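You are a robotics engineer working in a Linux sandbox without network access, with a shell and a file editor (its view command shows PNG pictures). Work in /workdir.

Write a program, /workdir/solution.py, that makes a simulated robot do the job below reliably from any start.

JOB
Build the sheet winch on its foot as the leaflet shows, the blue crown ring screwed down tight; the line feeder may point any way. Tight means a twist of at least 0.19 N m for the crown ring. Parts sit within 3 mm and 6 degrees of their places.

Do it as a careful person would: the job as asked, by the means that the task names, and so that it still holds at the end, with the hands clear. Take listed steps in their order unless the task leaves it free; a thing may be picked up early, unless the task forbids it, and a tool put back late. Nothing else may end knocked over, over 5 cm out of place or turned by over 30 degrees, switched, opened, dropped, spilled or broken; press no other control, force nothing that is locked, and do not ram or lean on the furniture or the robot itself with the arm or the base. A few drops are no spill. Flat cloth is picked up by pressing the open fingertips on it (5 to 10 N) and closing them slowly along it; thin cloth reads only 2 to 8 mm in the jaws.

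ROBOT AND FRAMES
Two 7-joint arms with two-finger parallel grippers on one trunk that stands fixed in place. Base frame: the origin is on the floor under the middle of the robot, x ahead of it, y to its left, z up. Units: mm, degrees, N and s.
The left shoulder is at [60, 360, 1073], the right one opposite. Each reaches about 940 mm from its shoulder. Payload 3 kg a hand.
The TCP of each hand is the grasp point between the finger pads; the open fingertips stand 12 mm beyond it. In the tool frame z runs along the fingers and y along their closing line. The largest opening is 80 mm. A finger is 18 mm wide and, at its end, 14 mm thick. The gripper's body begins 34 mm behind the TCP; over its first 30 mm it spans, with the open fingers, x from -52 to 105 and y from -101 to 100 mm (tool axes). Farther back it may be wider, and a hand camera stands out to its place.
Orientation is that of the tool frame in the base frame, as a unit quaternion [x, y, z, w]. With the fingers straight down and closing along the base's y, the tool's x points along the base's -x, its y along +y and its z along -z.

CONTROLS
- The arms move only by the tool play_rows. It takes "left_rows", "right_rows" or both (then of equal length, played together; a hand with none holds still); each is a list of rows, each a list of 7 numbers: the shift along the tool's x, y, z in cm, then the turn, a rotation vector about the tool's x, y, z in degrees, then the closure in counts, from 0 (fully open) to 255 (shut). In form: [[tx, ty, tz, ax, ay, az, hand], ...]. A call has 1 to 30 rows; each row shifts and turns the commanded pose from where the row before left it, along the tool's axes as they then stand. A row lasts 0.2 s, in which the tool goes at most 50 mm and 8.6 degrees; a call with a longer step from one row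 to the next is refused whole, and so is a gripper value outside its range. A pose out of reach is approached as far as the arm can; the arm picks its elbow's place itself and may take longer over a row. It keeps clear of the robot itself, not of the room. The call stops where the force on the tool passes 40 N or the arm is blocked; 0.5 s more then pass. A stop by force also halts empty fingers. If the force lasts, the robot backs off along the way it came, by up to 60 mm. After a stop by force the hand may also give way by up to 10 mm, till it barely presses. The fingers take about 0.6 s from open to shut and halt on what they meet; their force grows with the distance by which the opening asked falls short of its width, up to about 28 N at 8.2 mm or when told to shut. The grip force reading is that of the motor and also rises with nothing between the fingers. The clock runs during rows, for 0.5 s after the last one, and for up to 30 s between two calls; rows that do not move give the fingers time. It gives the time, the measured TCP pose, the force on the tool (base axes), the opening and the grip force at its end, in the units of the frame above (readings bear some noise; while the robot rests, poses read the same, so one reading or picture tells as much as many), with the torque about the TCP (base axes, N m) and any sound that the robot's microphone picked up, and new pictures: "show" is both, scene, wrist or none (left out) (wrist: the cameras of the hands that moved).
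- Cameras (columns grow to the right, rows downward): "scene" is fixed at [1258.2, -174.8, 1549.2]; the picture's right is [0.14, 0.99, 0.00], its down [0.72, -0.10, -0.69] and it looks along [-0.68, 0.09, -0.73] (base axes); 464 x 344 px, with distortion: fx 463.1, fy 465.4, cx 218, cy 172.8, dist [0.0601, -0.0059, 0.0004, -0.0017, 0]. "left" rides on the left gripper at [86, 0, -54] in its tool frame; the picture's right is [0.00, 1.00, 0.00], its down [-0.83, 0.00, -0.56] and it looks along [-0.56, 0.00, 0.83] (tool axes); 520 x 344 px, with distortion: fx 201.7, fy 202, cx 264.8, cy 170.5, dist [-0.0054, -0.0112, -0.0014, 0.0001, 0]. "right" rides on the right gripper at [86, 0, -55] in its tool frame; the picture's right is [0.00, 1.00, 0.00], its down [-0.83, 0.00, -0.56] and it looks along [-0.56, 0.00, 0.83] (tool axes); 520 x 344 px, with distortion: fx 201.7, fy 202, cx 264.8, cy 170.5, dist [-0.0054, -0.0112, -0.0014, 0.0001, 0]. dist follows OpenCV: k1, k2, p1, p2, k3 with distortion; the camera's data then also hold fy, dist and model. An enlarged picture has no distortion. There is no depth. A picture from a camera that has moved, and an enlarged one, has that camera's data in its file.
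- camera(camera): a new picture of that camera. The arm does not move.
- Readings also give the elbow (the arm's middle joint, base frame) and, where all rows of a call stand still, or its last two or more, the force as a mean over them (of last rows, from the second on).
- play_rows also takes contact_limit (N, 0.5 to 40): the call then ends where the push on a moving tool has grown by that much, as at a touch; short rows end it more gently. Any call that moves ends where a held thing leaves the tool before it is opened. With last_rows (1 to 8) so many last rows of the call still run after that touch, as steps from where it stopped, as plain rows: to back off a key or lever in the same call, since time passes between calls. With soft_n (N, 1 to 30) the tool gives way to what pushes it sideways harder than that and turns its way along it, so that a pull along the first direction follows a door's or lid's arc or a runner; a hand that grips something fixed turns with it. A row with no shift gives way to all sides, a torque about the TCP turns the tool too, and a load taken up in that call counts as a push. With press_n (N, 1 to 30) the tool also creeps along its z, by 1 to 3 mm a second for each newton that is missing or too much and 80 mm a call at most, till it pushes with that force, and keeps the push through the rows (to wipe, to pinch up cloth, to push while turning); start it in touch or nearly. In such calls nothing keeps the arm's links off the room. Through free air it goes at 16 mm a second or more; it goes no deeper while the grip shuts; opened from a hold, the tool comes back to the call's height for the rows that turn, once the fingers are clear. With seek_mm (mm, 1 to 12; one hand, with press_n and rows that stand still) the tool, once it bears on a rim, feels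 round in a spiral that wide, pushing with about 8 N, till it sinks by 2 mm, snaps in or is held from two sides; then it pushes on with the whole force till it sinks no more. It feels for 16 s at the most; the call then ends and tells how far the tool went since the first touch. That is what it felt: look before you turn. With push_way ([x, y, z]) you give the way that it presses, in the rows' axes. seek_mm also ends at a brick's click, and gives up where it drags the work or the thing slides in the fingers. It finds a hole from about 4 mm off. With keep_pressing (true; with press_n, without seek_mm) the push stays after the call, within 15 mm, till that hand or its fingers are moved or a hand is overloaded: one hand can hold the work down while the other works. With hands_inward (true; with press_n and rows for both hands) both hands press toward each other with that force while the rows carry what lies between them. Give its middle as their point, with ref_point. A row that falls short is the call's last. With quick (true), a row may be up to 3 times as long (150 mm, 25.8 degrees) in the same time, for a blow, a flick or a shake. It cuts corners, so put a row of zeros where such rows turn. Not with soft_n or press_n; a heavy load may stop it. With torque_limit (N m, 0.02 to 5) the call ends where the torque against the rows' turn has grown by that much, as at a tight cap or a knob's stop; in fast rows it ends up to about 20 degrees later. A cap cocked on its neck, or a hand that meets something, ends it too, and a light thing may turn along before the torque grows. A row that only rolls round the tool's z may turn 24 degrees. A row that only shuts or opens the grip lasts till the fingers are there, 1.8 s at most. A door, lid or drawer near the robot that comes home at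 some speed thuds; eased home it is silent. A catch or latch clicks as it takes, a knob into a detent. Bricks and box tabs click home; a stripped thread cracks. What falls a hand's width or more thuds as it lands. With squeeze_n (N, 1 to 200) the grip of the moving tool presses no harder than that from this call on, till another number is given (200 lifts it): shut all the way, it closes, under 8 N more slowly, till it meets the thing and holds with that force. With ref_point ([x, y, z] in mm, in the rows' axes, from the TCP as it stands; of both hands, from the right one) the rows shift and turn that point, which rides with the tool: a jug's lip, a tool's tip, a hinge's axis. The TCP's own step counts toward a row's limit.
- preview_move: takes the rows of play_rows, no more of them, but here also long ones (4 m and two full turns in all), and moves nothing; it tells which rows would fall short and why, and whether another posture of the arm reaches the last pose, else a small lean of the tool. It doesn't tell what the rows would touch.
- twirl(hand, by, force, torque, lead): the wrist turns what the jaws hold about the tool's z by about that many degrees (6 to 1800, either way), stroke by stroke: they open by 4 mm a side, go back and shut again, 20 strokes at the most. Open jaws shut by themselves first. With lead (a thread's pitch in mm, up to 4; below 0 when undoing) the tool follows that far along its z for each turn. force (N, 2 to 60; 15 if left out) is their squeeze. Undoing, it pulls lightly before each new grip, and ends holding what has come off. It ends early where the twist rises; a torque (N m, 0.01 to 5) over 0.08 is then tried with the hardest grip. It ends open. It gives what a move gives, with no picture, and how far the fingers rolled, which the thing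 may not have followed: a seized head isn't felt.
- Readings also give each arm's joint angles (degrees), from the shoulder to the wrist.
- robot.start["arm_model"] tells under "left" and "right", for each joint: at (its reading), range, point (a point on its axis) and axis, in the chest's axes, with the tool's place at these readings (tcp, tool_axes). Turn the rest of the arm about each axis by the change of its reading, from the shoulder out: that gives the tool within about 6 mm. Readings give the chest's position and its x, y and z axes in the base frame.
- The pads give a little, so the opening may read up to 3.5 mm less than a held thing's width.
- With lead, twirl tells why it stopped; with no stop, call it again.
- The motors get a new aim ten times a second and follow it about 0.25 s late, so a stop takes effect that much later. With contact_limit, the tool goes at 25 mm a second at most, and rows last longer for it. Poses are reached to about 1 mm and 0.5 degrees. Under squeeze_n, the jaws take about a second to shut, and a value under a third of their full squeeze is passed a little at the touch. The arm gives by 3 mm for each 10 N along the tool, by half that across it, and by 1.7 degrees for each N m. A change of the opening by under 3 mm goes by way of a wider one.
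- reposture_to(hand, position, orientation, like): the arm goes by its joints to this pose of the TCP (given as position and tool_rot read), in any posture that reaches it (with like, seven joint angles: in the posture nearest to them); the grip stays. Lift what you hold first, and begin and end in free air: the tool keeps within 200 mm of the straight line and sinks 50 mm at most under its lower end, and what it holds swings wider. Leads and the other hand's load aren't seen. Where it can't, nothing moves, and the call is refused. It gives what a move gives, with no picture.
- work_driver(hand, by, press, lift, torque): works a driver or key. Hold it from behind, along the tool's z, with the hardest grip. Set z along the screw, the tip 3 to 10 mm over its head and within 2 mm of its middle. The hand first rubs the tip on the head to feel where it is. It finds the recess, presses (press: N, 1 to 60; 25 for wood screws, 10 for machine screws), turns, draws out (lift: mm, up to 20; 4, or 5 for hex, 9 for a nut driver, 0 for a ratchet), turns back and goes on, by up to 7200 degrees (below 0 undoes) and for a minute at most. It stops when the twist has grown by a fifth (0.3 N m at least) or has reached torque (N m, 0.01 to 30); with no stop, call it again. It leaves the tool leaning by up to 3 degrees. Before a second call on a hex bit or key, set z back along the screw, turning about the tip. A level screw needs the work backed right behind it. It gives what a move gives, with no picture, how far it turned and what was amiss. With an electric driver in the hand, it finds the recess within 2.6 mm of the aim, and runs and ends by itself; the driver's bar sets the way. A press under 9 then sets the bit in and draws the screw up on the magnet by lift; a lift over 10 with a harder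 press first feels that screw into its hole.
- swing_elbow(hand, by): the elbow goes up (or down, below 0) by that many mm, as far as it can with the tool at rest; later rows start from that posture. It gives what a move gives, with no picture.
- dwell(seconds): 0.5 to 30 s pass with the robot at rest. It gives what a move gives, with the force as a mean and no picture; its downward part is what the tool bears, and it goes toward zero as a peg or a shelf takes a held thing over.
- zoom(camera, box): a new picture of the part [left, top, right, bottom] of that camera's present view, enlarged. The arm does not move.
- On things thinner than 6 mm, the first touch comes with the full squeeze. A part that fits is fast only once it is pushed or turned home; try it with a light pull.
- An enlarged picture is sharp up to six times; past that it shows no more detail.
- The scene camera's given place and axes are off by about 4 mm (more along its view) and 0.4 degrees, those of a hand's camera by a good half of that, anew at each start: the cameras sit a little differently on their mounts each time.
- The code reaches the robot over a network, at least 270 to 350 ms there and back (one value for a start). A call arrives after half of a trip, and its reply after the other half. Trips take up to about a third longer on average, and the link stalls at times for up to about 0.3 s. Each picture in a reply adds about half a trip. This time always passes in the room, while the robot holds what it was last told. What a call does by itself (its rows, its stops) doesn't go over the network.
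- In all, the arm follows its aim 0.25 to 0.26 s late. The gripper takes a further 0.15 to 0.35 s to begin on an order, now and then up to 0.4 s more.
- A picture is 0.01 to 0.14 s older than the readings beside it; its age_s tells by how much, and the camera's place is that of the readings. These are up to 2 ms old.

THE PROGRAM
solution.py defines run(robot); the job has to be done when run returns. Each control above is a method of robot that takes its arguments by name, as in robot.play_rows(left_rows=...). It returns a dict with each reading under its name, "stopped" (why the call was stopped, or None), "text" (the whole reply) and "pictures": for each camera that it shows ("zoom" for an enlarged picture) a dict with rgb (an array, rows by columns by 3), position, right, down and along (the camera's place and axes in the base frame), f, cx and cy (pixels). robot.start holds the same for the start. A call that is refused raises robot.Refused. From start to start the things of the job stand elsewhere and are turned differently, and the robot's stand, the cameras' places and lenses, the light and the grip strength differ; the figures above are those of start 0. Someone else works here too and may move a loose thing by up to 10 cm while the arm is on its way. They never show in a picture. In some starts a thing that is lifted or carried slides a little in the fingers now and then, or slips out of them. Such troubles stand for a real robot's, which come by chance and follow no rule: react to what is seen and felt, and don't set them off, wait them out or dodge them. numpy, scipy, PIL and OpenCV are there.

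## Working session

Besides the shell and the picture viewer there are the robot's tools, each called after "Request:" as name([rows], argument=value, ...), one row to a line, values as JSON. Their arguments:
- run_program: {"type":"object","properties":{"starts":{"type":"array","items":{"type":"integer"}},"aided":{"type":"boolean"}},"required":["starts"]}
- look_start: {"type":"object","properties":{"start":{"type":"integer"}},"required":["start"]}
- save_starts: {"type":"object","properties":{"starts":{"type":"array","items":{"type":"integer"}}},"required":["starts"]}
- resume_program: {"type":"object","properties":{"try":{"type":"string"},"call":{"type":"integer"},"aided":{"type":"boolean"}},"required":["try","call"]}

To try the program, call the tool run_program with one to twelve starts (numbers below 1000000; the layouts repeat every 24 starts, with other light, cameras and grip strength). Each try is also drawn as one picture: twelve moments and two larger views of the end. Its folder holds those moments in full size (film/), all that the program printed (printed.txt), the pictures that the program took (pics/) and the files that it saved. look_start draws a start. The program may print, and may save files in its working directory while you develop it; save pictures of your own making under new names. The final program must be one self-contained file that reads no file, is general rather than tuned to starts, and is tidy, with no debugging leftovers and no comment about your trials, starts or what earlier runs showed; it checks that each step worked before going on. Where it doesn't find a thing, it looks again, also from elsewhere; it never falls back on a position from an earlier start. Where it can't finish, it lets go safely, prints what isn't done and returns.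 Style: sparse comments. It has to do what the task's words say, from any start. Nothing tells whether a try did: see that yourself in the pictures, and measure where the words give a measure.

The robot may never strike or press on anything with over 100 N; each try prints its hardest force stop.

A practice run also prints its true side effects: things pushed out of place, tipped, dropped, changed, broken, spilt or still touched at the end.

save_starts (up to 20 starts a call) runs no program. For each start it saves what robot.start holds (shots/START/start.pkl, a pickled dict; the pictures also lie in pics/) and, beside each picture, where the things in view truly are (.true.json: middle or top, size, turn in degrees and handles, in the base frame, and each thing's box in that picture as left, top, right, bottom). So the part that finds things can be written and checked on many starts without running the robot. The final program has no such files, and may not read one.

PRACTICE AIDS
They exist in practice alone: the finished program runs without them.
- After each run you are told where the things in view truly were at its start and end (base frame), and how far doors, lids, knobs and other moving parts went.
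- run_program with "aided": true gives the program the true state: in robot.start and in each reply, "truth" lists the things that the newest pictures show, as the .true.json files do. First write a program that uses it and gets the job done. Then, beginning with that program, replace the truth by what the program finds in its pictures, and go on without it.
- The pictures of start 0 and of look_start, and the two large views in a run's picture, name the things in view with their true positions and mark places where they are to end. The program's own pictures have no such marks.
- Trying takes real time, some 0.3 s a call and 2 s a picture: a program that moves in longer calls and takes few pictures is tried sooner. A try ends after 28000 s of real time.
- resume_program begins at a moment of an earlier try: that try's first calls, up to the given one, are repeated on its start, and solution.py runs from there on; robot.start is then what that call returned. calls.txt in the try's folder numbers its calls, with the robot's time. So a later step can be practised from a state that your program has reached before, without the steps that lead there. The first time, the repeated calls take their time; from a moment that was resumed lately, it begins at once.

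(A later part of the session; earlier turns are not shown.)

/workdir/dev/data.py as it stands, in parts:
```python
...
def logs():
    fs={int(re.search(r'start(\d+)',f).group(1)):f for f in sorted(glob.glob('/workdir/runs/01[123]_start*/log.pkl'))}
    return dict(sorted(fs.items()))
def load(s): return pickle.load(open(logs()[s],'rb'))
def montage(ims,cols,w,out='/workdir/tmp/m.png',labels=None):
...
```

View /workdir/tmp/m.png

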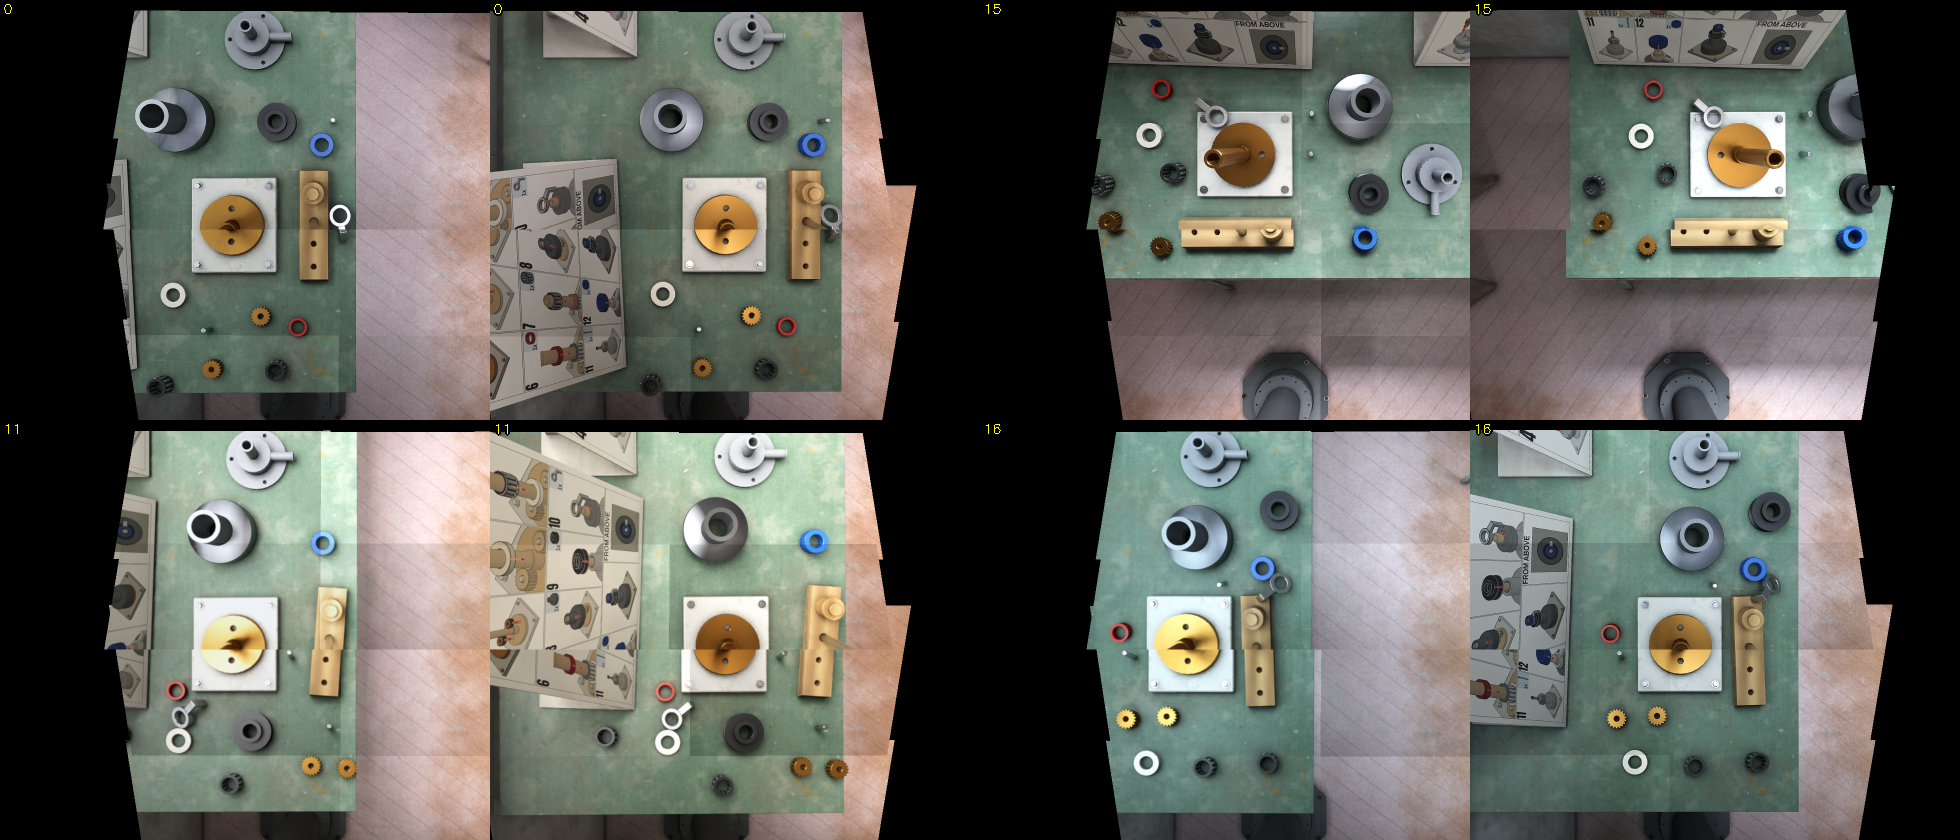

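```bash
cd /workdir; ls; ls dev runs; cat dev/p1_base.py; cat dev/p4_arm.py
```

```text
dev
pics
runs
shots
solution.py
start0
tmp
dev:
__pycache__
collect.py
data.py
lib0.py
lib1.py
mont.py
p1_base.py
p4_arm.py
t1.py
t2.py
t3.py

runs:
002_start1
003_start4
004_start4
005_start4
006_start4
007_start4
008_start4
009_start4
010_start4
011_start5
011_start9
012_start0
012_start10
012_start11
012_start13
012_start15
012_start16
012_start17
012_start19
012_start2
012_start3
012_start4
012_start6
"""Builds the sheet winch on its foot, in the leaflet's order, and screws the crown ring tight."""
from dataclasses import dataclass, field

import cv2
import numpy as np
from scipy.ndimage import gaussian_filter1d
from scipy.spatial.transform import Rotation

DOWN = np.diag([-1.0, 1.0, -1.0])
UP = np.array([0.0, 0.0, 1.0])


class Trouble(Exception):
    """A step did not work."""


# ---------------------------------------------------------------- frames

def frame(position=(0, 0, 0), axes=np.eye(3)):
    position, axes = np.asarray(position, float), np.asarray(axes, float)
    out = np.zeros(np.broadcast_shapes(position.shape[:-1], axes.shape[:-2]) + (4, 4))
    out[..., :3, :3], out[..., :3, 3], out[..., 3, 3] = axes, position, 1
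    return out


def spin(vector):
    """Rotation matrices of rotation vectors in degrees."""
    vector = np.asarray(vector, float)
    return Rotation.from_rotvec(vector.reshape(-1, 3), degrees=True).as_matrix().reshape(vector.shape + (3,))


def turn(axis, degrees):
    return frame(axes=spin(np.multiply.outer(degrees, np.eye(3)["xyz".index(axis)])))


def rotation_vector(axes):
    return Rotation.from_matrix(axes).as_rotvec(degrees=True)


def inverse(pose):
    return np.linalg.inv(pose)


def apply(pose, points):
    return points @ np.swapaxes(pose[..., :3, :3], -1, -2) + pose[..., None, :3, 3]


def shifted(pose, by):
    return frame(by) @ pose


def norm(vectors):
    return np.linalg.norm(vectors, axis=-1)


def unit(vectors):
    return vectors / np.maximum(norm(vectors), 1e-9)[..., None]


def grid(*axes):
    return np.stack(np.meshgrid(*axes, indexing="ij"), -1).reshape(-1, len(axes)).astype(float)


def tool_pose(position, angles):
    """Angles: yaw about the vertical, lean of the closing line, tilt about it (camera side up)."""
    angles = np.asarray(angles, float)
    axes = Rotation.from_euler("ZXY", angles.reshape(-1, 3) * [-1, 1, 1], degrees=True).as_matrix()
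    return frame(position, DOWN @ axes.reshape(angles.shape + (3,)))


def slant(pose):
    """Angle of a frame's z axis from the vertical."""
    return np.degrees(np.arccos(np.clip(pose[..., 2, 2], -1, 1)))


# ---------------------------------------------------------------- arms

class Arm:
    """One arm: its kinematics, its readings and the pose that it was last told."""

    def __init__(self, robot, side):
        self.robot, self.side = robot, side
        self.sign = 1 if side == "right" else -1
        start = robot.start
        model = start["arm_model"][side]
        chest = frame(start["chest position"], np.transpose(start["chest axes"]))
        self.zero = np.array(model["at"])
        self.limits = np.array(model["range"]).T
        self.pivots = apply(chest, np.array(model["point"]))
        self.axes = np.array(model["axis"]) @ chest[:3, :3].T
        self.zero_tool = chest @ frame(model["tcp"], np.transpose(model["tool_axes"]))
        self.shoulder = self.pivots[0]
        self.closure = 0
        self.mount_error = np.eye(4)
        self.read(start)
        self.aim = self.pose

    def read(self, reply):
        side = self.side
        self.reply = reply
        self.pose = frame(reply[side + "_position"], Rotation.from_quat(reply[side + "_tool_rot"]).as_matrix())
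        self.force = np.array(reply.get(side + "_mean force", reply[side + "_wrist_force"]))
        self.opening = reply[side + "_opening"]
        self.joints = np.array(reply[side + "_joint angles"])
        return reply

    def angles(self, poses):
        """Yaw, lean and tilt, with the yaw wound into the wrist's range."""
        angles = Rotation.from_matrix(DOWN @ poses[..., :3, :3]).as_euler("ZXY", degrees=True) * [-1, 1, 1]
        low = 70 * self.sign - 180
        angles[..., 0] = (angles[..., 0] - low) % 360 + low
        return angles

    def forward(self, joints):
        pose = np.tile(np.eye(4), (len(joints), 1, 1))
        pivots, axes = [], []
        for i, (pivot, axis) in enumerate(zip(self.pivots, self.axes)):
            pivots.append(pose[:, :3, :3] @ pivot + pose[:, :3, 3])
            axes.append(pose[:, :3, :3] @ axis)
            rotation = spin(np.outer(joints[:, i] - self.zero[i], axis))
            pose = pose @ frame(pivot - rotation @ pivot, rotation)
        return pose @ self.zero_tool, np.stack(pivots, 1), np.stack(axes, 1)

    def solve(self, poses):
        """Elbow-up joint angles, the joints' places, and the degrees left to the nearest limit."""
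        way = poses[:, :3, 3] - self.shoulder
        bearing = self.sign * np.degrees(np.arctan2(way[:, 1], way[:, 0]))
        joints = np.tile([0.0, 20, 0, 100, 0, 60, 0], (len(poses), 1))
        joints[:, 0] = 0.6 * bearing
        joints[:, 2] = 0.4 * bearing
        joints[:, 6] = bearing - self.sign * self.angles(poses)[:, 0]
        for _ in range(14):
            at, pivots, axes = self.forward(joints)
            error = np.c_[(poses[:, :3, 3] - at[:, :3, 3]) / 300,
                          np.radians(rotation_vector(poses[:, :3, :3] @ at[:, :3, :3].transpose(0, 2, 1)))]
            rates = np.concatenate([np.cross(axes, at[:, None, :3, 3] - pivots) / 300, axes], 2)
            square = rates.transpose(0, 2, 1) @ rates + 0.002 * np.eye(6)
            step = np.degrees(rates @ np.linalg.solve(square, error[..., None]))[..., 0]
            joints = np.clip(joints + step / np.maximum(1, np.abs(step).max(1, keepdims=True) / 25), *self.limits)
        room = np.minimum(joints - self.limits[0], self.limits[1] - joints)
        room[:, 3] = np.minimum(joints[:, 3] - 30, room[:, 3])
        return joints, pivots, np.where(norm(error) < 0.01, room.min(1), -90)

    def play(self, poses, **options):
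        """Runs the tool through these poses. Returns why it stopped, or None."""
        for first in range(0, len(poses), 30):
            rows = []
            for pose in poses[first:first + 30]:
                step = inverse(self.aim) @ pose
                rows.append([*(step[:3, 3] / 10).tolist(), *rotation_vector(step[:3, :3]).tolist(), self.closure])
                self.aim = pose
            reply = self.read(self.robot.play_rows(**{self.side + "_rows": rows}, **options))
            if reply["stopped"] or "press_n" in options or "soft_n" in options:
                self.aim = self.pose
            if reply["stopped"]:
                return reply["stopped"]
        return None

    def spaced(self, corners, step, ease=True):
        """Rows' poses along these corners, at most `step` mm apart."""
        corners = np.array(corners)
        values = np.c_[corners[:, :3, 3], self.angles(corners)]
        legs = np.diff(values, axis=0)
        ends = np.r_[0, np.cumsum(np.maximum(norm(legs[:, :3]) / step, np.abs(legs[:, 3:]).sum(1) / 8) + 1e-6)]
        count = int(np.ceil(ends[-1])) + (2 if ease and ends[-1] > 1 else 0)
        weights = np.minimum(1, np.minimum(np.arange(count) + 1, count - np.arange(count)) / (3 if ease else 1))
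        places = np.cumsum(weights) / weights.sum() * ends[-1]
        values = np.stack([np.interp(places, ends, column) for column in values.T], 1)
        return tool_pose(values[:, :3], values[:, 3:])

    def move(self, pose, step=40, **options):
        return self.play(self.spaced([self.aim, pose], step, ease=step > 10), **options)

    def set_opening(self, width):
        self.closure = int(np.clip(round(255 * (1 - width / 80)), 0, 255))

    def fingers(self, width, **options):
        self.set_opening(width)
        return self.play([self.aim] * 2, **options)
```

```bash
cd /workdir; cat dev/collect.py; cat dev/data.py; cat dev/mont.py; cat dev/t2.py; cat shots/4/pics/*scene*.true.json | head -c 3500; ls shots/4 shots/4/pics
```

```text
import pickle,time,os
SEEN=set()
def cam_pose(C,yaw,tilt):
    T=tool_pose([0,0,0],[yaw,0,tilt]); return shifted(T,np.array(C)-T[:3,:3]@[86,0,-55])
AL=np.array([-0.5626,0,0.8268])
def proj(pic,P):
    P=np.atleast_2d(P)-pic['position']; z=P@pic['along']
    return np.c_[pic['cx']+pic['f']*(P@pic['right'])/z,pic['cy']+pic['f']*(P@pic['down'])/z]
def run(robot):
    arms={s:Arm(robot,s) for s in('right','left')}
    log={'start':robot.start,'survey':[],'calib':[],'feeder':[],'fingers':[],'part':[],'ik':[]}
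    t0=time.time()
    def go(a,T):
        s=a.move(T)
        q,_,room=a.solve(T[None])
    def shot(a,key,box):
        r=robot.zoom(camera=a.side,box=[int(round(v)) for v in box]); log[key].append(dict(side=a.side,pose=a.pose,opening=a.opening,pic=r['pictures']['zoom'],box=box)); return r
    def around(a,key,P,half):
        c=robot.start['pictures'][a.side]
        v=apply(inverse(a.pose),np.array([P]))[0]-[86,0,-55]; z=v@AL
        u=c['cx']+c['f']*v[1]/z; w=c['cy']+c['f']*(v@[-.8268,0,-.5626])/z; r=max(c['f']*half/z,28.7)
        return shot(a,key,[max(0,u-r*1.51),max(0,w-r),min(520,u+r*1.51),min(344,w+r)])
    park={s:tool_pose([330,-a.sign*400,1200],[0,0,0]) for s,a in arms.items()}
    go(arms['left'],park['left'])
    truth=robot.start['truth']; foot=None
    for s,a in arms.items():
        for x,yaw in ((430,0),(770,180*a.sign)):
            go(a,cam_pose([x,-140*a.sign,1160],yaw,25))
            for u in(65,255):
                for v in(0,118): r=shot(a,'survey',[u,v,u+200,v+132])
        truth=r['truth']
        if foot is None:
            G=grid(np.arange(300,950,4),np.arange(-350,350,4),[747]); sc=np.zeros(len(G)); n=np.zeros(len(G))
            for e in log['survey']:
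                uv=np.round(proj(e['pic'],G)).astype(int); im=e['pic']['rgb'].astype(float)
                ok=(uv[:,0]>=0)&(uv[:,0]<im.shape[1])&(uv[:,1]>=0)&(uv[:,1]<im.shape[0])
                c=im[uv[ok,1],uv[ok,0]]; sc[ok]+=(c[:,0]>1.15*c[:,1])&(c[:,2]<.6*c[:,1])&(c[:,1]>.4*c[:,0]); n[ok]+=1
            m=(sc/np.maximum(n,1)).reshape(len(np.arange(300,950,4)),-1).astype(np.float32)
            k=np.hypot(*np.mgrid[-20:21,-20:21])*4; k=((k<60)*1.-((k>64)&(k<80))).astype(np.float32)
            foot=G[cv2.filter2D(m,-1,k).argmax()]; log['foot']=foot
        def view(P,dist,yaw,tilts,off=0):
            for tilt in tilts:
                T=tool_pose([0,0,0],[yaw,0,tilt]); C=np.array(P)-dist*(T[:3,:3]@unit(AL+[0,off,0]))
                T=cam_pose(C,yaw,tilt)
                if T[2,3]<1025: T=shifted(T,[0,0,1025-T[2,3]])
                if a.solve(T[None])[2][0]>8: go(a,T); return True
        for yaw,tilts,off in ((180,(35,30),0),(130,(15,25),.3),(70,(10,0,-10),-.3),(0,(-5,-15),0)):
            if view(foot+[0,0,50],340,yaw*a.sign,tilts,off*a.sign): around(a,'calib',foot+[0,0,45],105)
        shot(a,'fingers',[150,200,380,344])
        f=[t for t in truth if t['name']=='line feeder'][0]
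        if (f['centre'][1]<foot[1])==(s=='right'):
            for yaw,tilts in ((0,(0,-10)),(90,(10,0,-10)),(180,(15,25,35,45))):
                if view(f['centre'],360,yaw*a.sign,tilts): around(a,'feeder',f['centre'],55)
        go(a,park[s])
    log['truth']=truth
    log['start']={k:v for k,v in robot.start.items()}

    pickle.dump(log,open('log.pkl','wb'))
import pickle,glob,re,numpy as np,cv2
def logs():
    fs={int(re.search(r'start(\d+)',f).group(1)):f for f in sorted(glob.glob('/workdir/runs/01[123]_start*/log.pkl'))}
    return dict(sorted(fs.items()))
def load(s): return pickle.load(open(logs()[s],'rb'))
def montage(ims,cols,w,out='/workdir/tmp/m.png',labels=None):
    h=int(w*ims[0].shape[0]/ims[0].shape[1]); o=[]
    for i,im in enumerate(ims):
        k=min(w/im.shape[1],h/im.shape[0]); r=cv2.resize(np.ascontiguousarray(im[:,:,::-1]),(int(im.shape[1]*k),int(im.shape[0]*k)),interpolation=cv2.INTER_AREA if k<1 else cv2.INTER_CUBIC)
        c=np.zeros((h,w,3),np.uint8); c[:r.shape[0],:r.shape[1]]=r
        if labels: cv2.putText(c,str(labels[i]),(3,13),0,.45,(0,0,0),3); cv2.putText(c,str(labels[i]),(3,13),0,.45,(0,255,255),1)
        o.append(c)
    while len(o)%cols: o.append(o[0]*0)
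    cv2.imwrite(out,np.vstack([np.hstack(o[i:i+cols]) for i in range(0,len(o),cols)]))
import sys,cv2,numpy as np,glob
# usage: mont.py cols scale files...
cols=int(sys.argv[1]); sc=float(sys.argv[2]); fs=sys.argv[3:]
W,H=int(520*sc),int(344*sc)
ims=[]
for f in fs:
    im=cv2.imread(f); k=min(W/im.shape[1],H/im.shape[0])
    im=cv2.resize(im,(int(im.shape[1]*k),int(im.shape[0]*k)),interpolation=cv2.INTER_CUBIC if k>1 else cv2.INTER_AREA)
    o=np.zeros((H,W,3),np.uint8); o[:im.shape[0],:im.shape[1]]=im
    lab='/'.join([p for p in f.split('/') if p not in('runs','pics','shots','tmp')])
    cv2.putText(o,lab,(3,12),0,0.4,(0,0,0),3); cv2.putText(o,lab,(3,12),0,0.4,(0,255,255),1)
    ims.append(o)
while len(ims)%cols: ims.append(np.zeros((H,W,3),np.uint8))
cv2.imwrite('/workdir/tmp/m.png',np.vstack([np.hstack(ims[i:i+cols]) for i in range(0,len(ims),cols)]))
import sys; sys.path.insert(0,'/workdir/dev')
from lib0 import *
import pickle,cv2
from scipy.optimize import least_squares
from scipy.ndimage import map_coordinates, gaussian_filter1d
log=pickle.load(open('tmp/foot.pkl','rb'))[:16]
def corr(pic,m):
    A=np.c_[pic['right'],pic['down'],pic['along']]
    u,_,vt=np.linalg.svd(A); A=u@vt
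    B=A@Rot.from_rotvec(np.radians(m[3:6])).as_matrix()
    return dict(pic,position=pic['position']+A@m[:3],right=B[:,0],down=B[:,1],along=B[:,2])
names='x y zf rf yaw pitch rh zt rt ri'.split()
p=np.array([609.3,49.5,743,62,0,37,6,876,11,8.]+[0]*7)
th=np.linspace(0,2*np.pi,72,endpoint=False)
def circles(p,k,cam):
    x,y,zf,rf,yaw,pitch,rh,zt,rt,ri=p[:10]
    az=np.arctan2(cam[1]-y,cam[0]-x)
    if k%2==0:
        a=az+np.pi+np.r_[np.linspace(-1.6,-.5,20),np.linspace(.5,1.6,20)]
        out=[((x,y,zf),rf,a)]
        for s in(-1,1):
            c=np.array([x+s*pitch*np.cos(np.radians(yaw)),y+s*pitch*np.sin(np.radians(yaw)),zf])
            if s*np.cos(np.arctan2(cam[1]-50,cam[0]-610))>-.7: out.append((c,rh,th[::3]))
        return out
    return [((x,y,zt),rt,th[::2]),((x,y,zt),ri,th[::2])]
def pts(p,k,pic,da=0):
    pc=corr(pic,p[10:])
    return project(pc,np.vstack([np.array(c)+r*np.c_[np.cos(a+da),np.sin(a+da),0*a] for c,r,a in circles(p,k,pic['position'])]))
# coarse: triangulate post top from dark bore
def run(p,ws):
  for w in ws:
    obs=[]
    for k,(_,pic) in enumerate(log):
        uv=pts(p,k,pic); t=pts(p,k,pic,.01)-uv; t/=np.linalg.norm(t,axis=1)[:,None]; n=np.c_[t[:,1],-t[:,0]]
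        s=np.arange(-w*(1+k%2*1.5),w*(1+k%2*1.5)+.1,.5)
        q=uv[:,None]+s[None,:,None]*n[:,None]
        pr=np.stack([map_coordinates(np.sqrt(pic['rgb'][...,c].astype(float)),[q[...,1],q[...,0]],order=1,mode='nearest') for c in range(3)],-1)
        g=np.linalg.norm(gaussian_filter1d(pr,2,axis=1,order=1,mode='nearest'),axis=2)
        i=g.argmax(1); ok=(i>0)&(i<len(s)-1)&(g.max(1)>.08)
        obs.append((uv+s[i][:,None]*n,n,ok))
    def res(p): return np.concatenate([(((pts(p,k,pic)-o)*n).sum(1))[ok] for k,((_,pic),(o,n,ok)) in enumerate(zip(log,obs))]+[p[10:13]/3,p[13:16]/.3,[p[16]/.01]])
    r=least_squares(res,p,loss='cauchy',f_scale=max(.7,w/8)); p=r.x
    print(w,dict(zip(names,np.round(p,2).tolist())),np.round(p[10:],2),np.median(np.abs(r.fun)))
  return p
p=run(p,[15,10,6,4,3,3])
out=[]
for k,(_,pic) in enumerate(log[:12]):
    im=pic['rgb'][:,:,::-1].copy()
    for u in pts(p,k,pic): cv2.circle(im,(int(u[0]+.5),int(u[1]+.5)),1,(255,255,0),-1)
    out.append(cv2.resize(im,(468,310)))
cv2.imwrite('tmp/m.png',np.vstack([np.hstack(out[i:i+4]) for i in (0,4,8)]))
{"time_s": 0.0, "things": [{"name": "gear pin", "centre": [408.0, 48.0, 738.0], "size": [10.0, 10.0, 27.0], "yaw": 178.0, "tilt": 0, "foot_top_z": [725.0, 752.0], "box": [150, 155, 155, 165]}, {"name": "winch gear", "centre": [329.0, 90.0, 732.0], "size": [38.0, 38.0, 14.0], "yaw": -40.0, "tilt": 0, "foot_top_z": [725.0, 739.0], "box": [134, 134, 149, 148]}, {"name": "roller cage", "centre": [427.0, -29.0, 736.0], "size": [40.0, 40.0, 22.0], "yaw": -172.0, "tilt": 0, "foot_top_z": [725.0, 747.0], "box": [128, 173, 145, 191]}, {"name": "gear pin", "centre": [481.0, -12.0, 738.0], "size": [10.0, 10.0, 27.0], "yaw": 117.0, "tilt": 0, "foot_top_z": [725.0, 752.0], "box": [155, 181, 160, 192]}, {"name": "winch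 gear", "centre": [436.0, -125.0, 732.0], "size": [38.0, 38.0, 14.0], "yaw": -100.0, "tilt": 0, "foot_top_z": [725.0, 739.0], "box": [100, 200, 118, 217]}, {"name": "roller cage", "centre": [457.0, 174.0, 736.0], "size": [40.0, 40.0, 22.0], "yaw": 97.0, "tilt": 0, "foot_top_z": [725.0, 747.0], "box": [191, 135, 206, 151]}, {"name": "thrust ring", "centre": [543.0, 208.0, 729.0], "size": [50.0, 50.0, 8.0], "yaw": 177.0, "tilt": 0, "foot_top_z": [725.0, 733.0], "box": [223, 144, 242, 158]}, {"name": "bearing spacer", "centre": [467.0, 51.0, 730.0], "size": [37.0, 37.0, 10.0], "yaw": 119.0, "tilt": 0, "foot_top_z": [725.0, 735.0], "box": [164, 166, 178, 179]}, {"name": "winch drum", "centre": [812.0, 133.0, 765.0], "size": [126.0, 126.0, 80.0], "yaw": -19.0, "tilt": 0, "foot_top_z": [725.0, 805.0], "box": [281, 185, 339, 241]}, {"name": "tailing jaw", "centre": [791.0, -123.0, 739.0], "size": [76.0, 76.0, 27.0], "yaw": 4.0, "tilt": 0, "foot_top_z": [725.0, 752.0], "box": [217, 272, 256, 312]}, {"name": "line feeder", "centre": [643.0, 215.0, 730.0], "size": [68.0, 42.0, 31.0], "yaw": -89.0, "tilt": 20, "foot_top_z": [704.0, 756.0], "box": [256, 155, 277, 175]}, {"name": "drive shaft", "centre": [614.0, -109.0, 799.0], "size": [21.0, 21.0, 140.0], "yaw": 0.0, "tilt": 0, "foot_top_z": [729.0, 869.0], "box": [163, 195, 176, 242]}, {"name": "crown ring", "centre": [828.0, -22.0, 734.0], "size": [48.0, 48.0, 18.0], "yaw": 11.0, "tilt": 0, "foot_top_z": [725.0, 743.0], "box": [267, 254, 291, 278]}, {"name": "leaflet", "centre": [676.0, 367.0, 858.0], "size": [420.0, 193.0, 265.0], "yaw": -2.0, "tilt": 0, "foot_top_z": [725.0, 990.0], "box": [224, 21, 425, 198]}, {"name": "winch parts block", "centre": [604.0, -109.0, 748.0], "size": [220.0, 56.0, 47.0], "yaw": 0.0, "tilt": 0, "foot_top_z":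 [725.0, 772.0], "box": [123, 205, 218, 277]}]}shots/4:
pics
start.pkl

shots/4/pics:
000_left.json
000_left.png
000_left.true.json
000_right.json
000_right.png
000_right.true.json
000_scene.json
000_scene.png
000_scene.true.json
```

```bash
cd /workdir; ls runs/005_start4/pics | head -80; ls runs/010_start4/pics | wc -l; python dev/mont.py 4 0.75 $(ls runs/005_start4/pics/*zoom*.png | head -24)
```

```text
000_left.json
000_left.png
000_right.json
000_right.png
000_scene.json
000_scene.png
003_zoom.json
003_zoom.png
006_zoom.json
006_zoom.png
008_zoom.json
008_zoom.png
011_zoom.json
011_zoom.png
013_zoom.json
013_zoom.png
015_zoom.json
015_zoom.png
018_zoom.json
018_zoom.png
020_zoom.json
020_zoom.png
022_zoom.json
022_zoom.png
025_zoom.json
025_zoom.png
027_zoom.json
027_zoom.png
029_zoom.json
029_zoom.png
032_zoom.json
032_zoom.png
034_zoom.json
034_zoom.png
037_zoom.json
037_zoom.png
039_zoom.json
039_zoom.png
042_zoom.json
042_zoom.png
044_zoom.json
044_zoom.png
047_zoom.json
047_zoom.png
049_zoom.json
049_zoom.png
052_zoom.json
052_zoom.png
054_zoom.json
054_zoom.png
057_zoom.json
057_zoom.png
44
```

View /workdir/tmp/m.png

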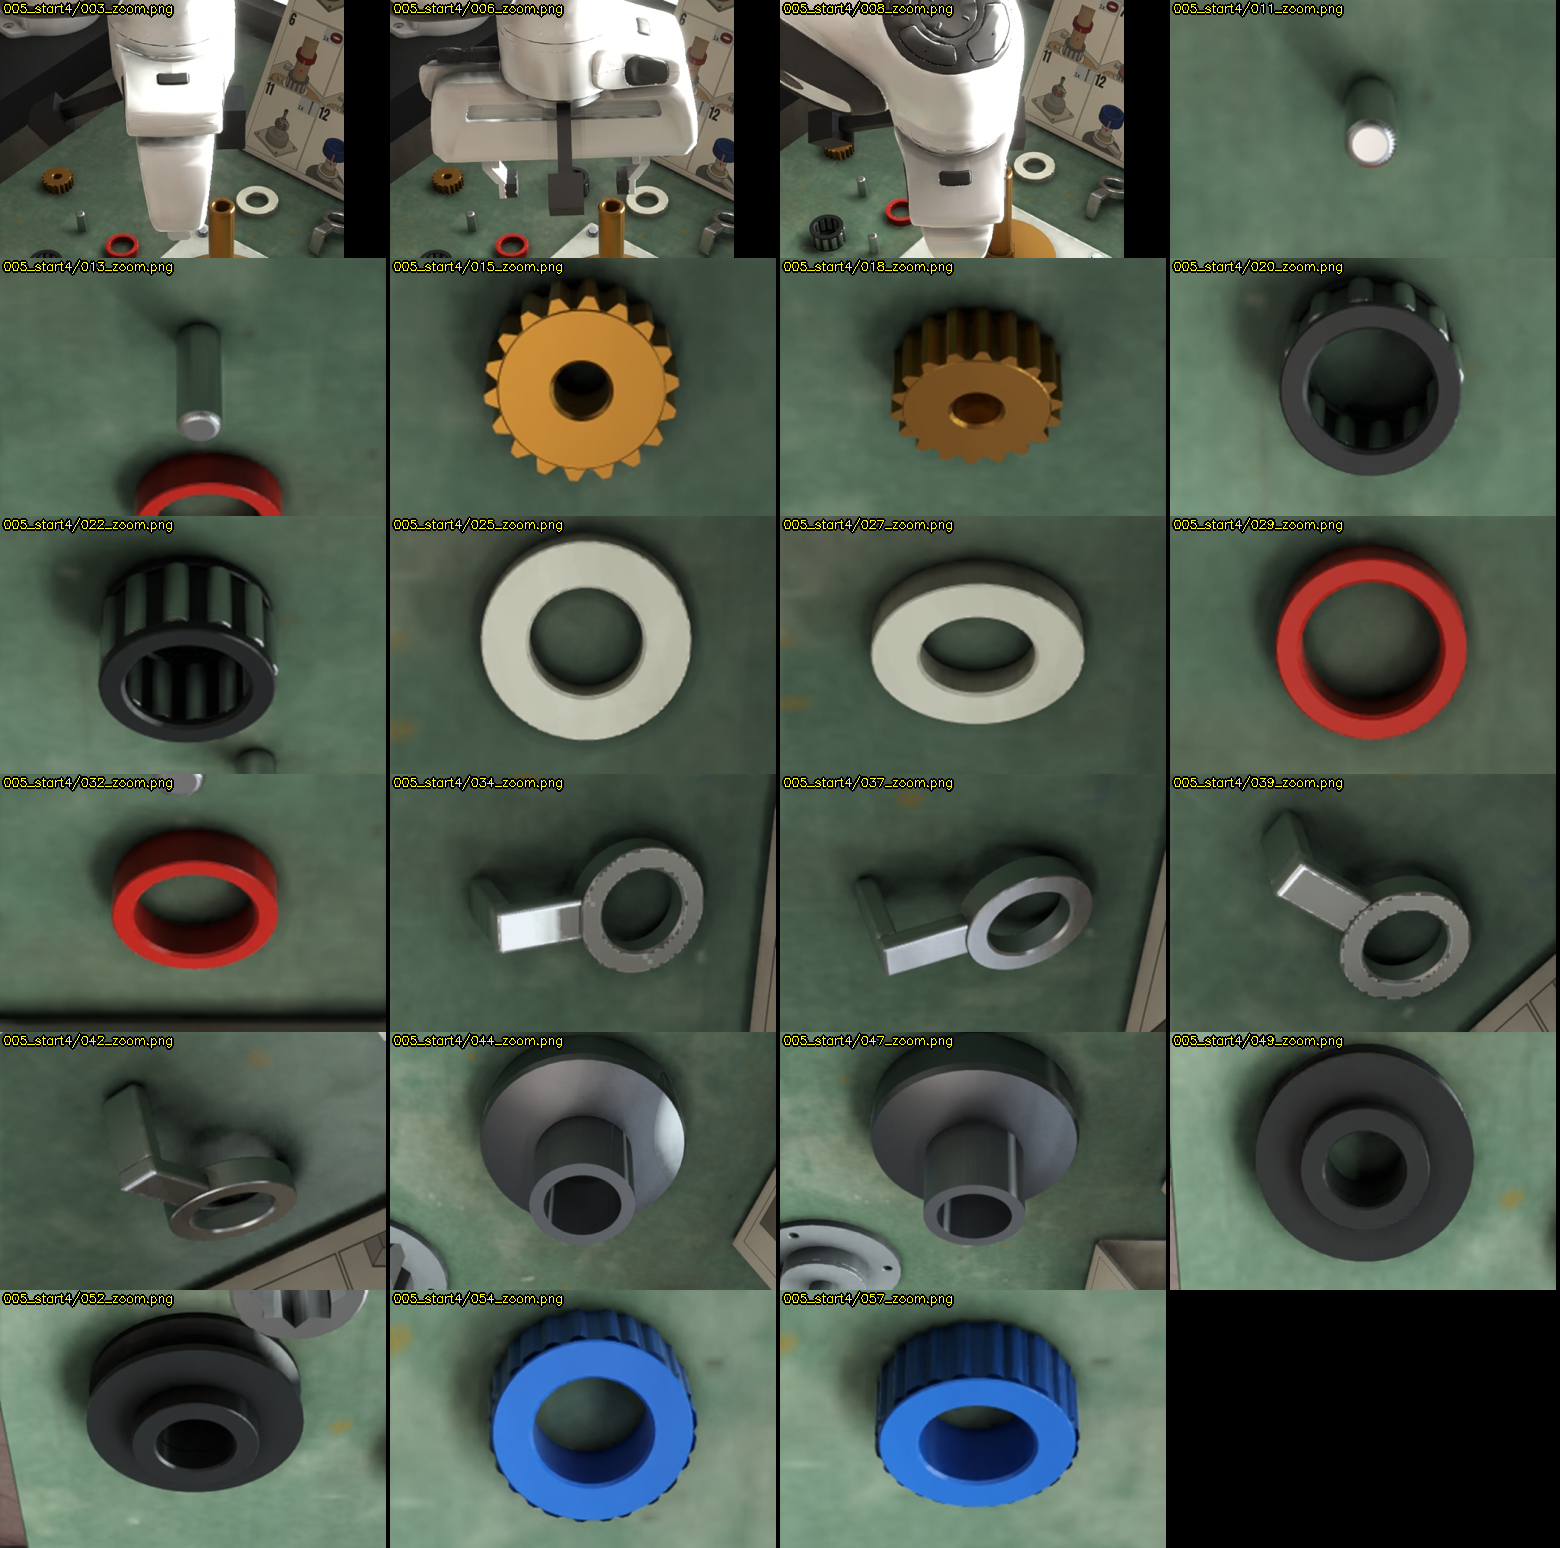

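```bash
cd /workdir; cat > dev/t4.py <<'E'
import sys; sys.path.insert(0,'/workdir/dev')
from data import *
L=load(int(sys.argv[1]))
montage([e['pic']['rgb'] for e in L['survey']],4,440)
E
python dev/t4.py 13; cp tmp/m.png tmp/a.png
cat > dev/t5.py <<'E'
import sys; sys.path.insert(0,'/workdir/dev')
from data import *
ims=[];lab=[]
for s in logs():
    L=load(s)
    for e in L['feeder'][:3]: ims.append(e['pic']['rgb']); lab.append(s)
montage(ims,7,260,labels=lab)
E
python dev/t5.py
```

```text
(no output)
```

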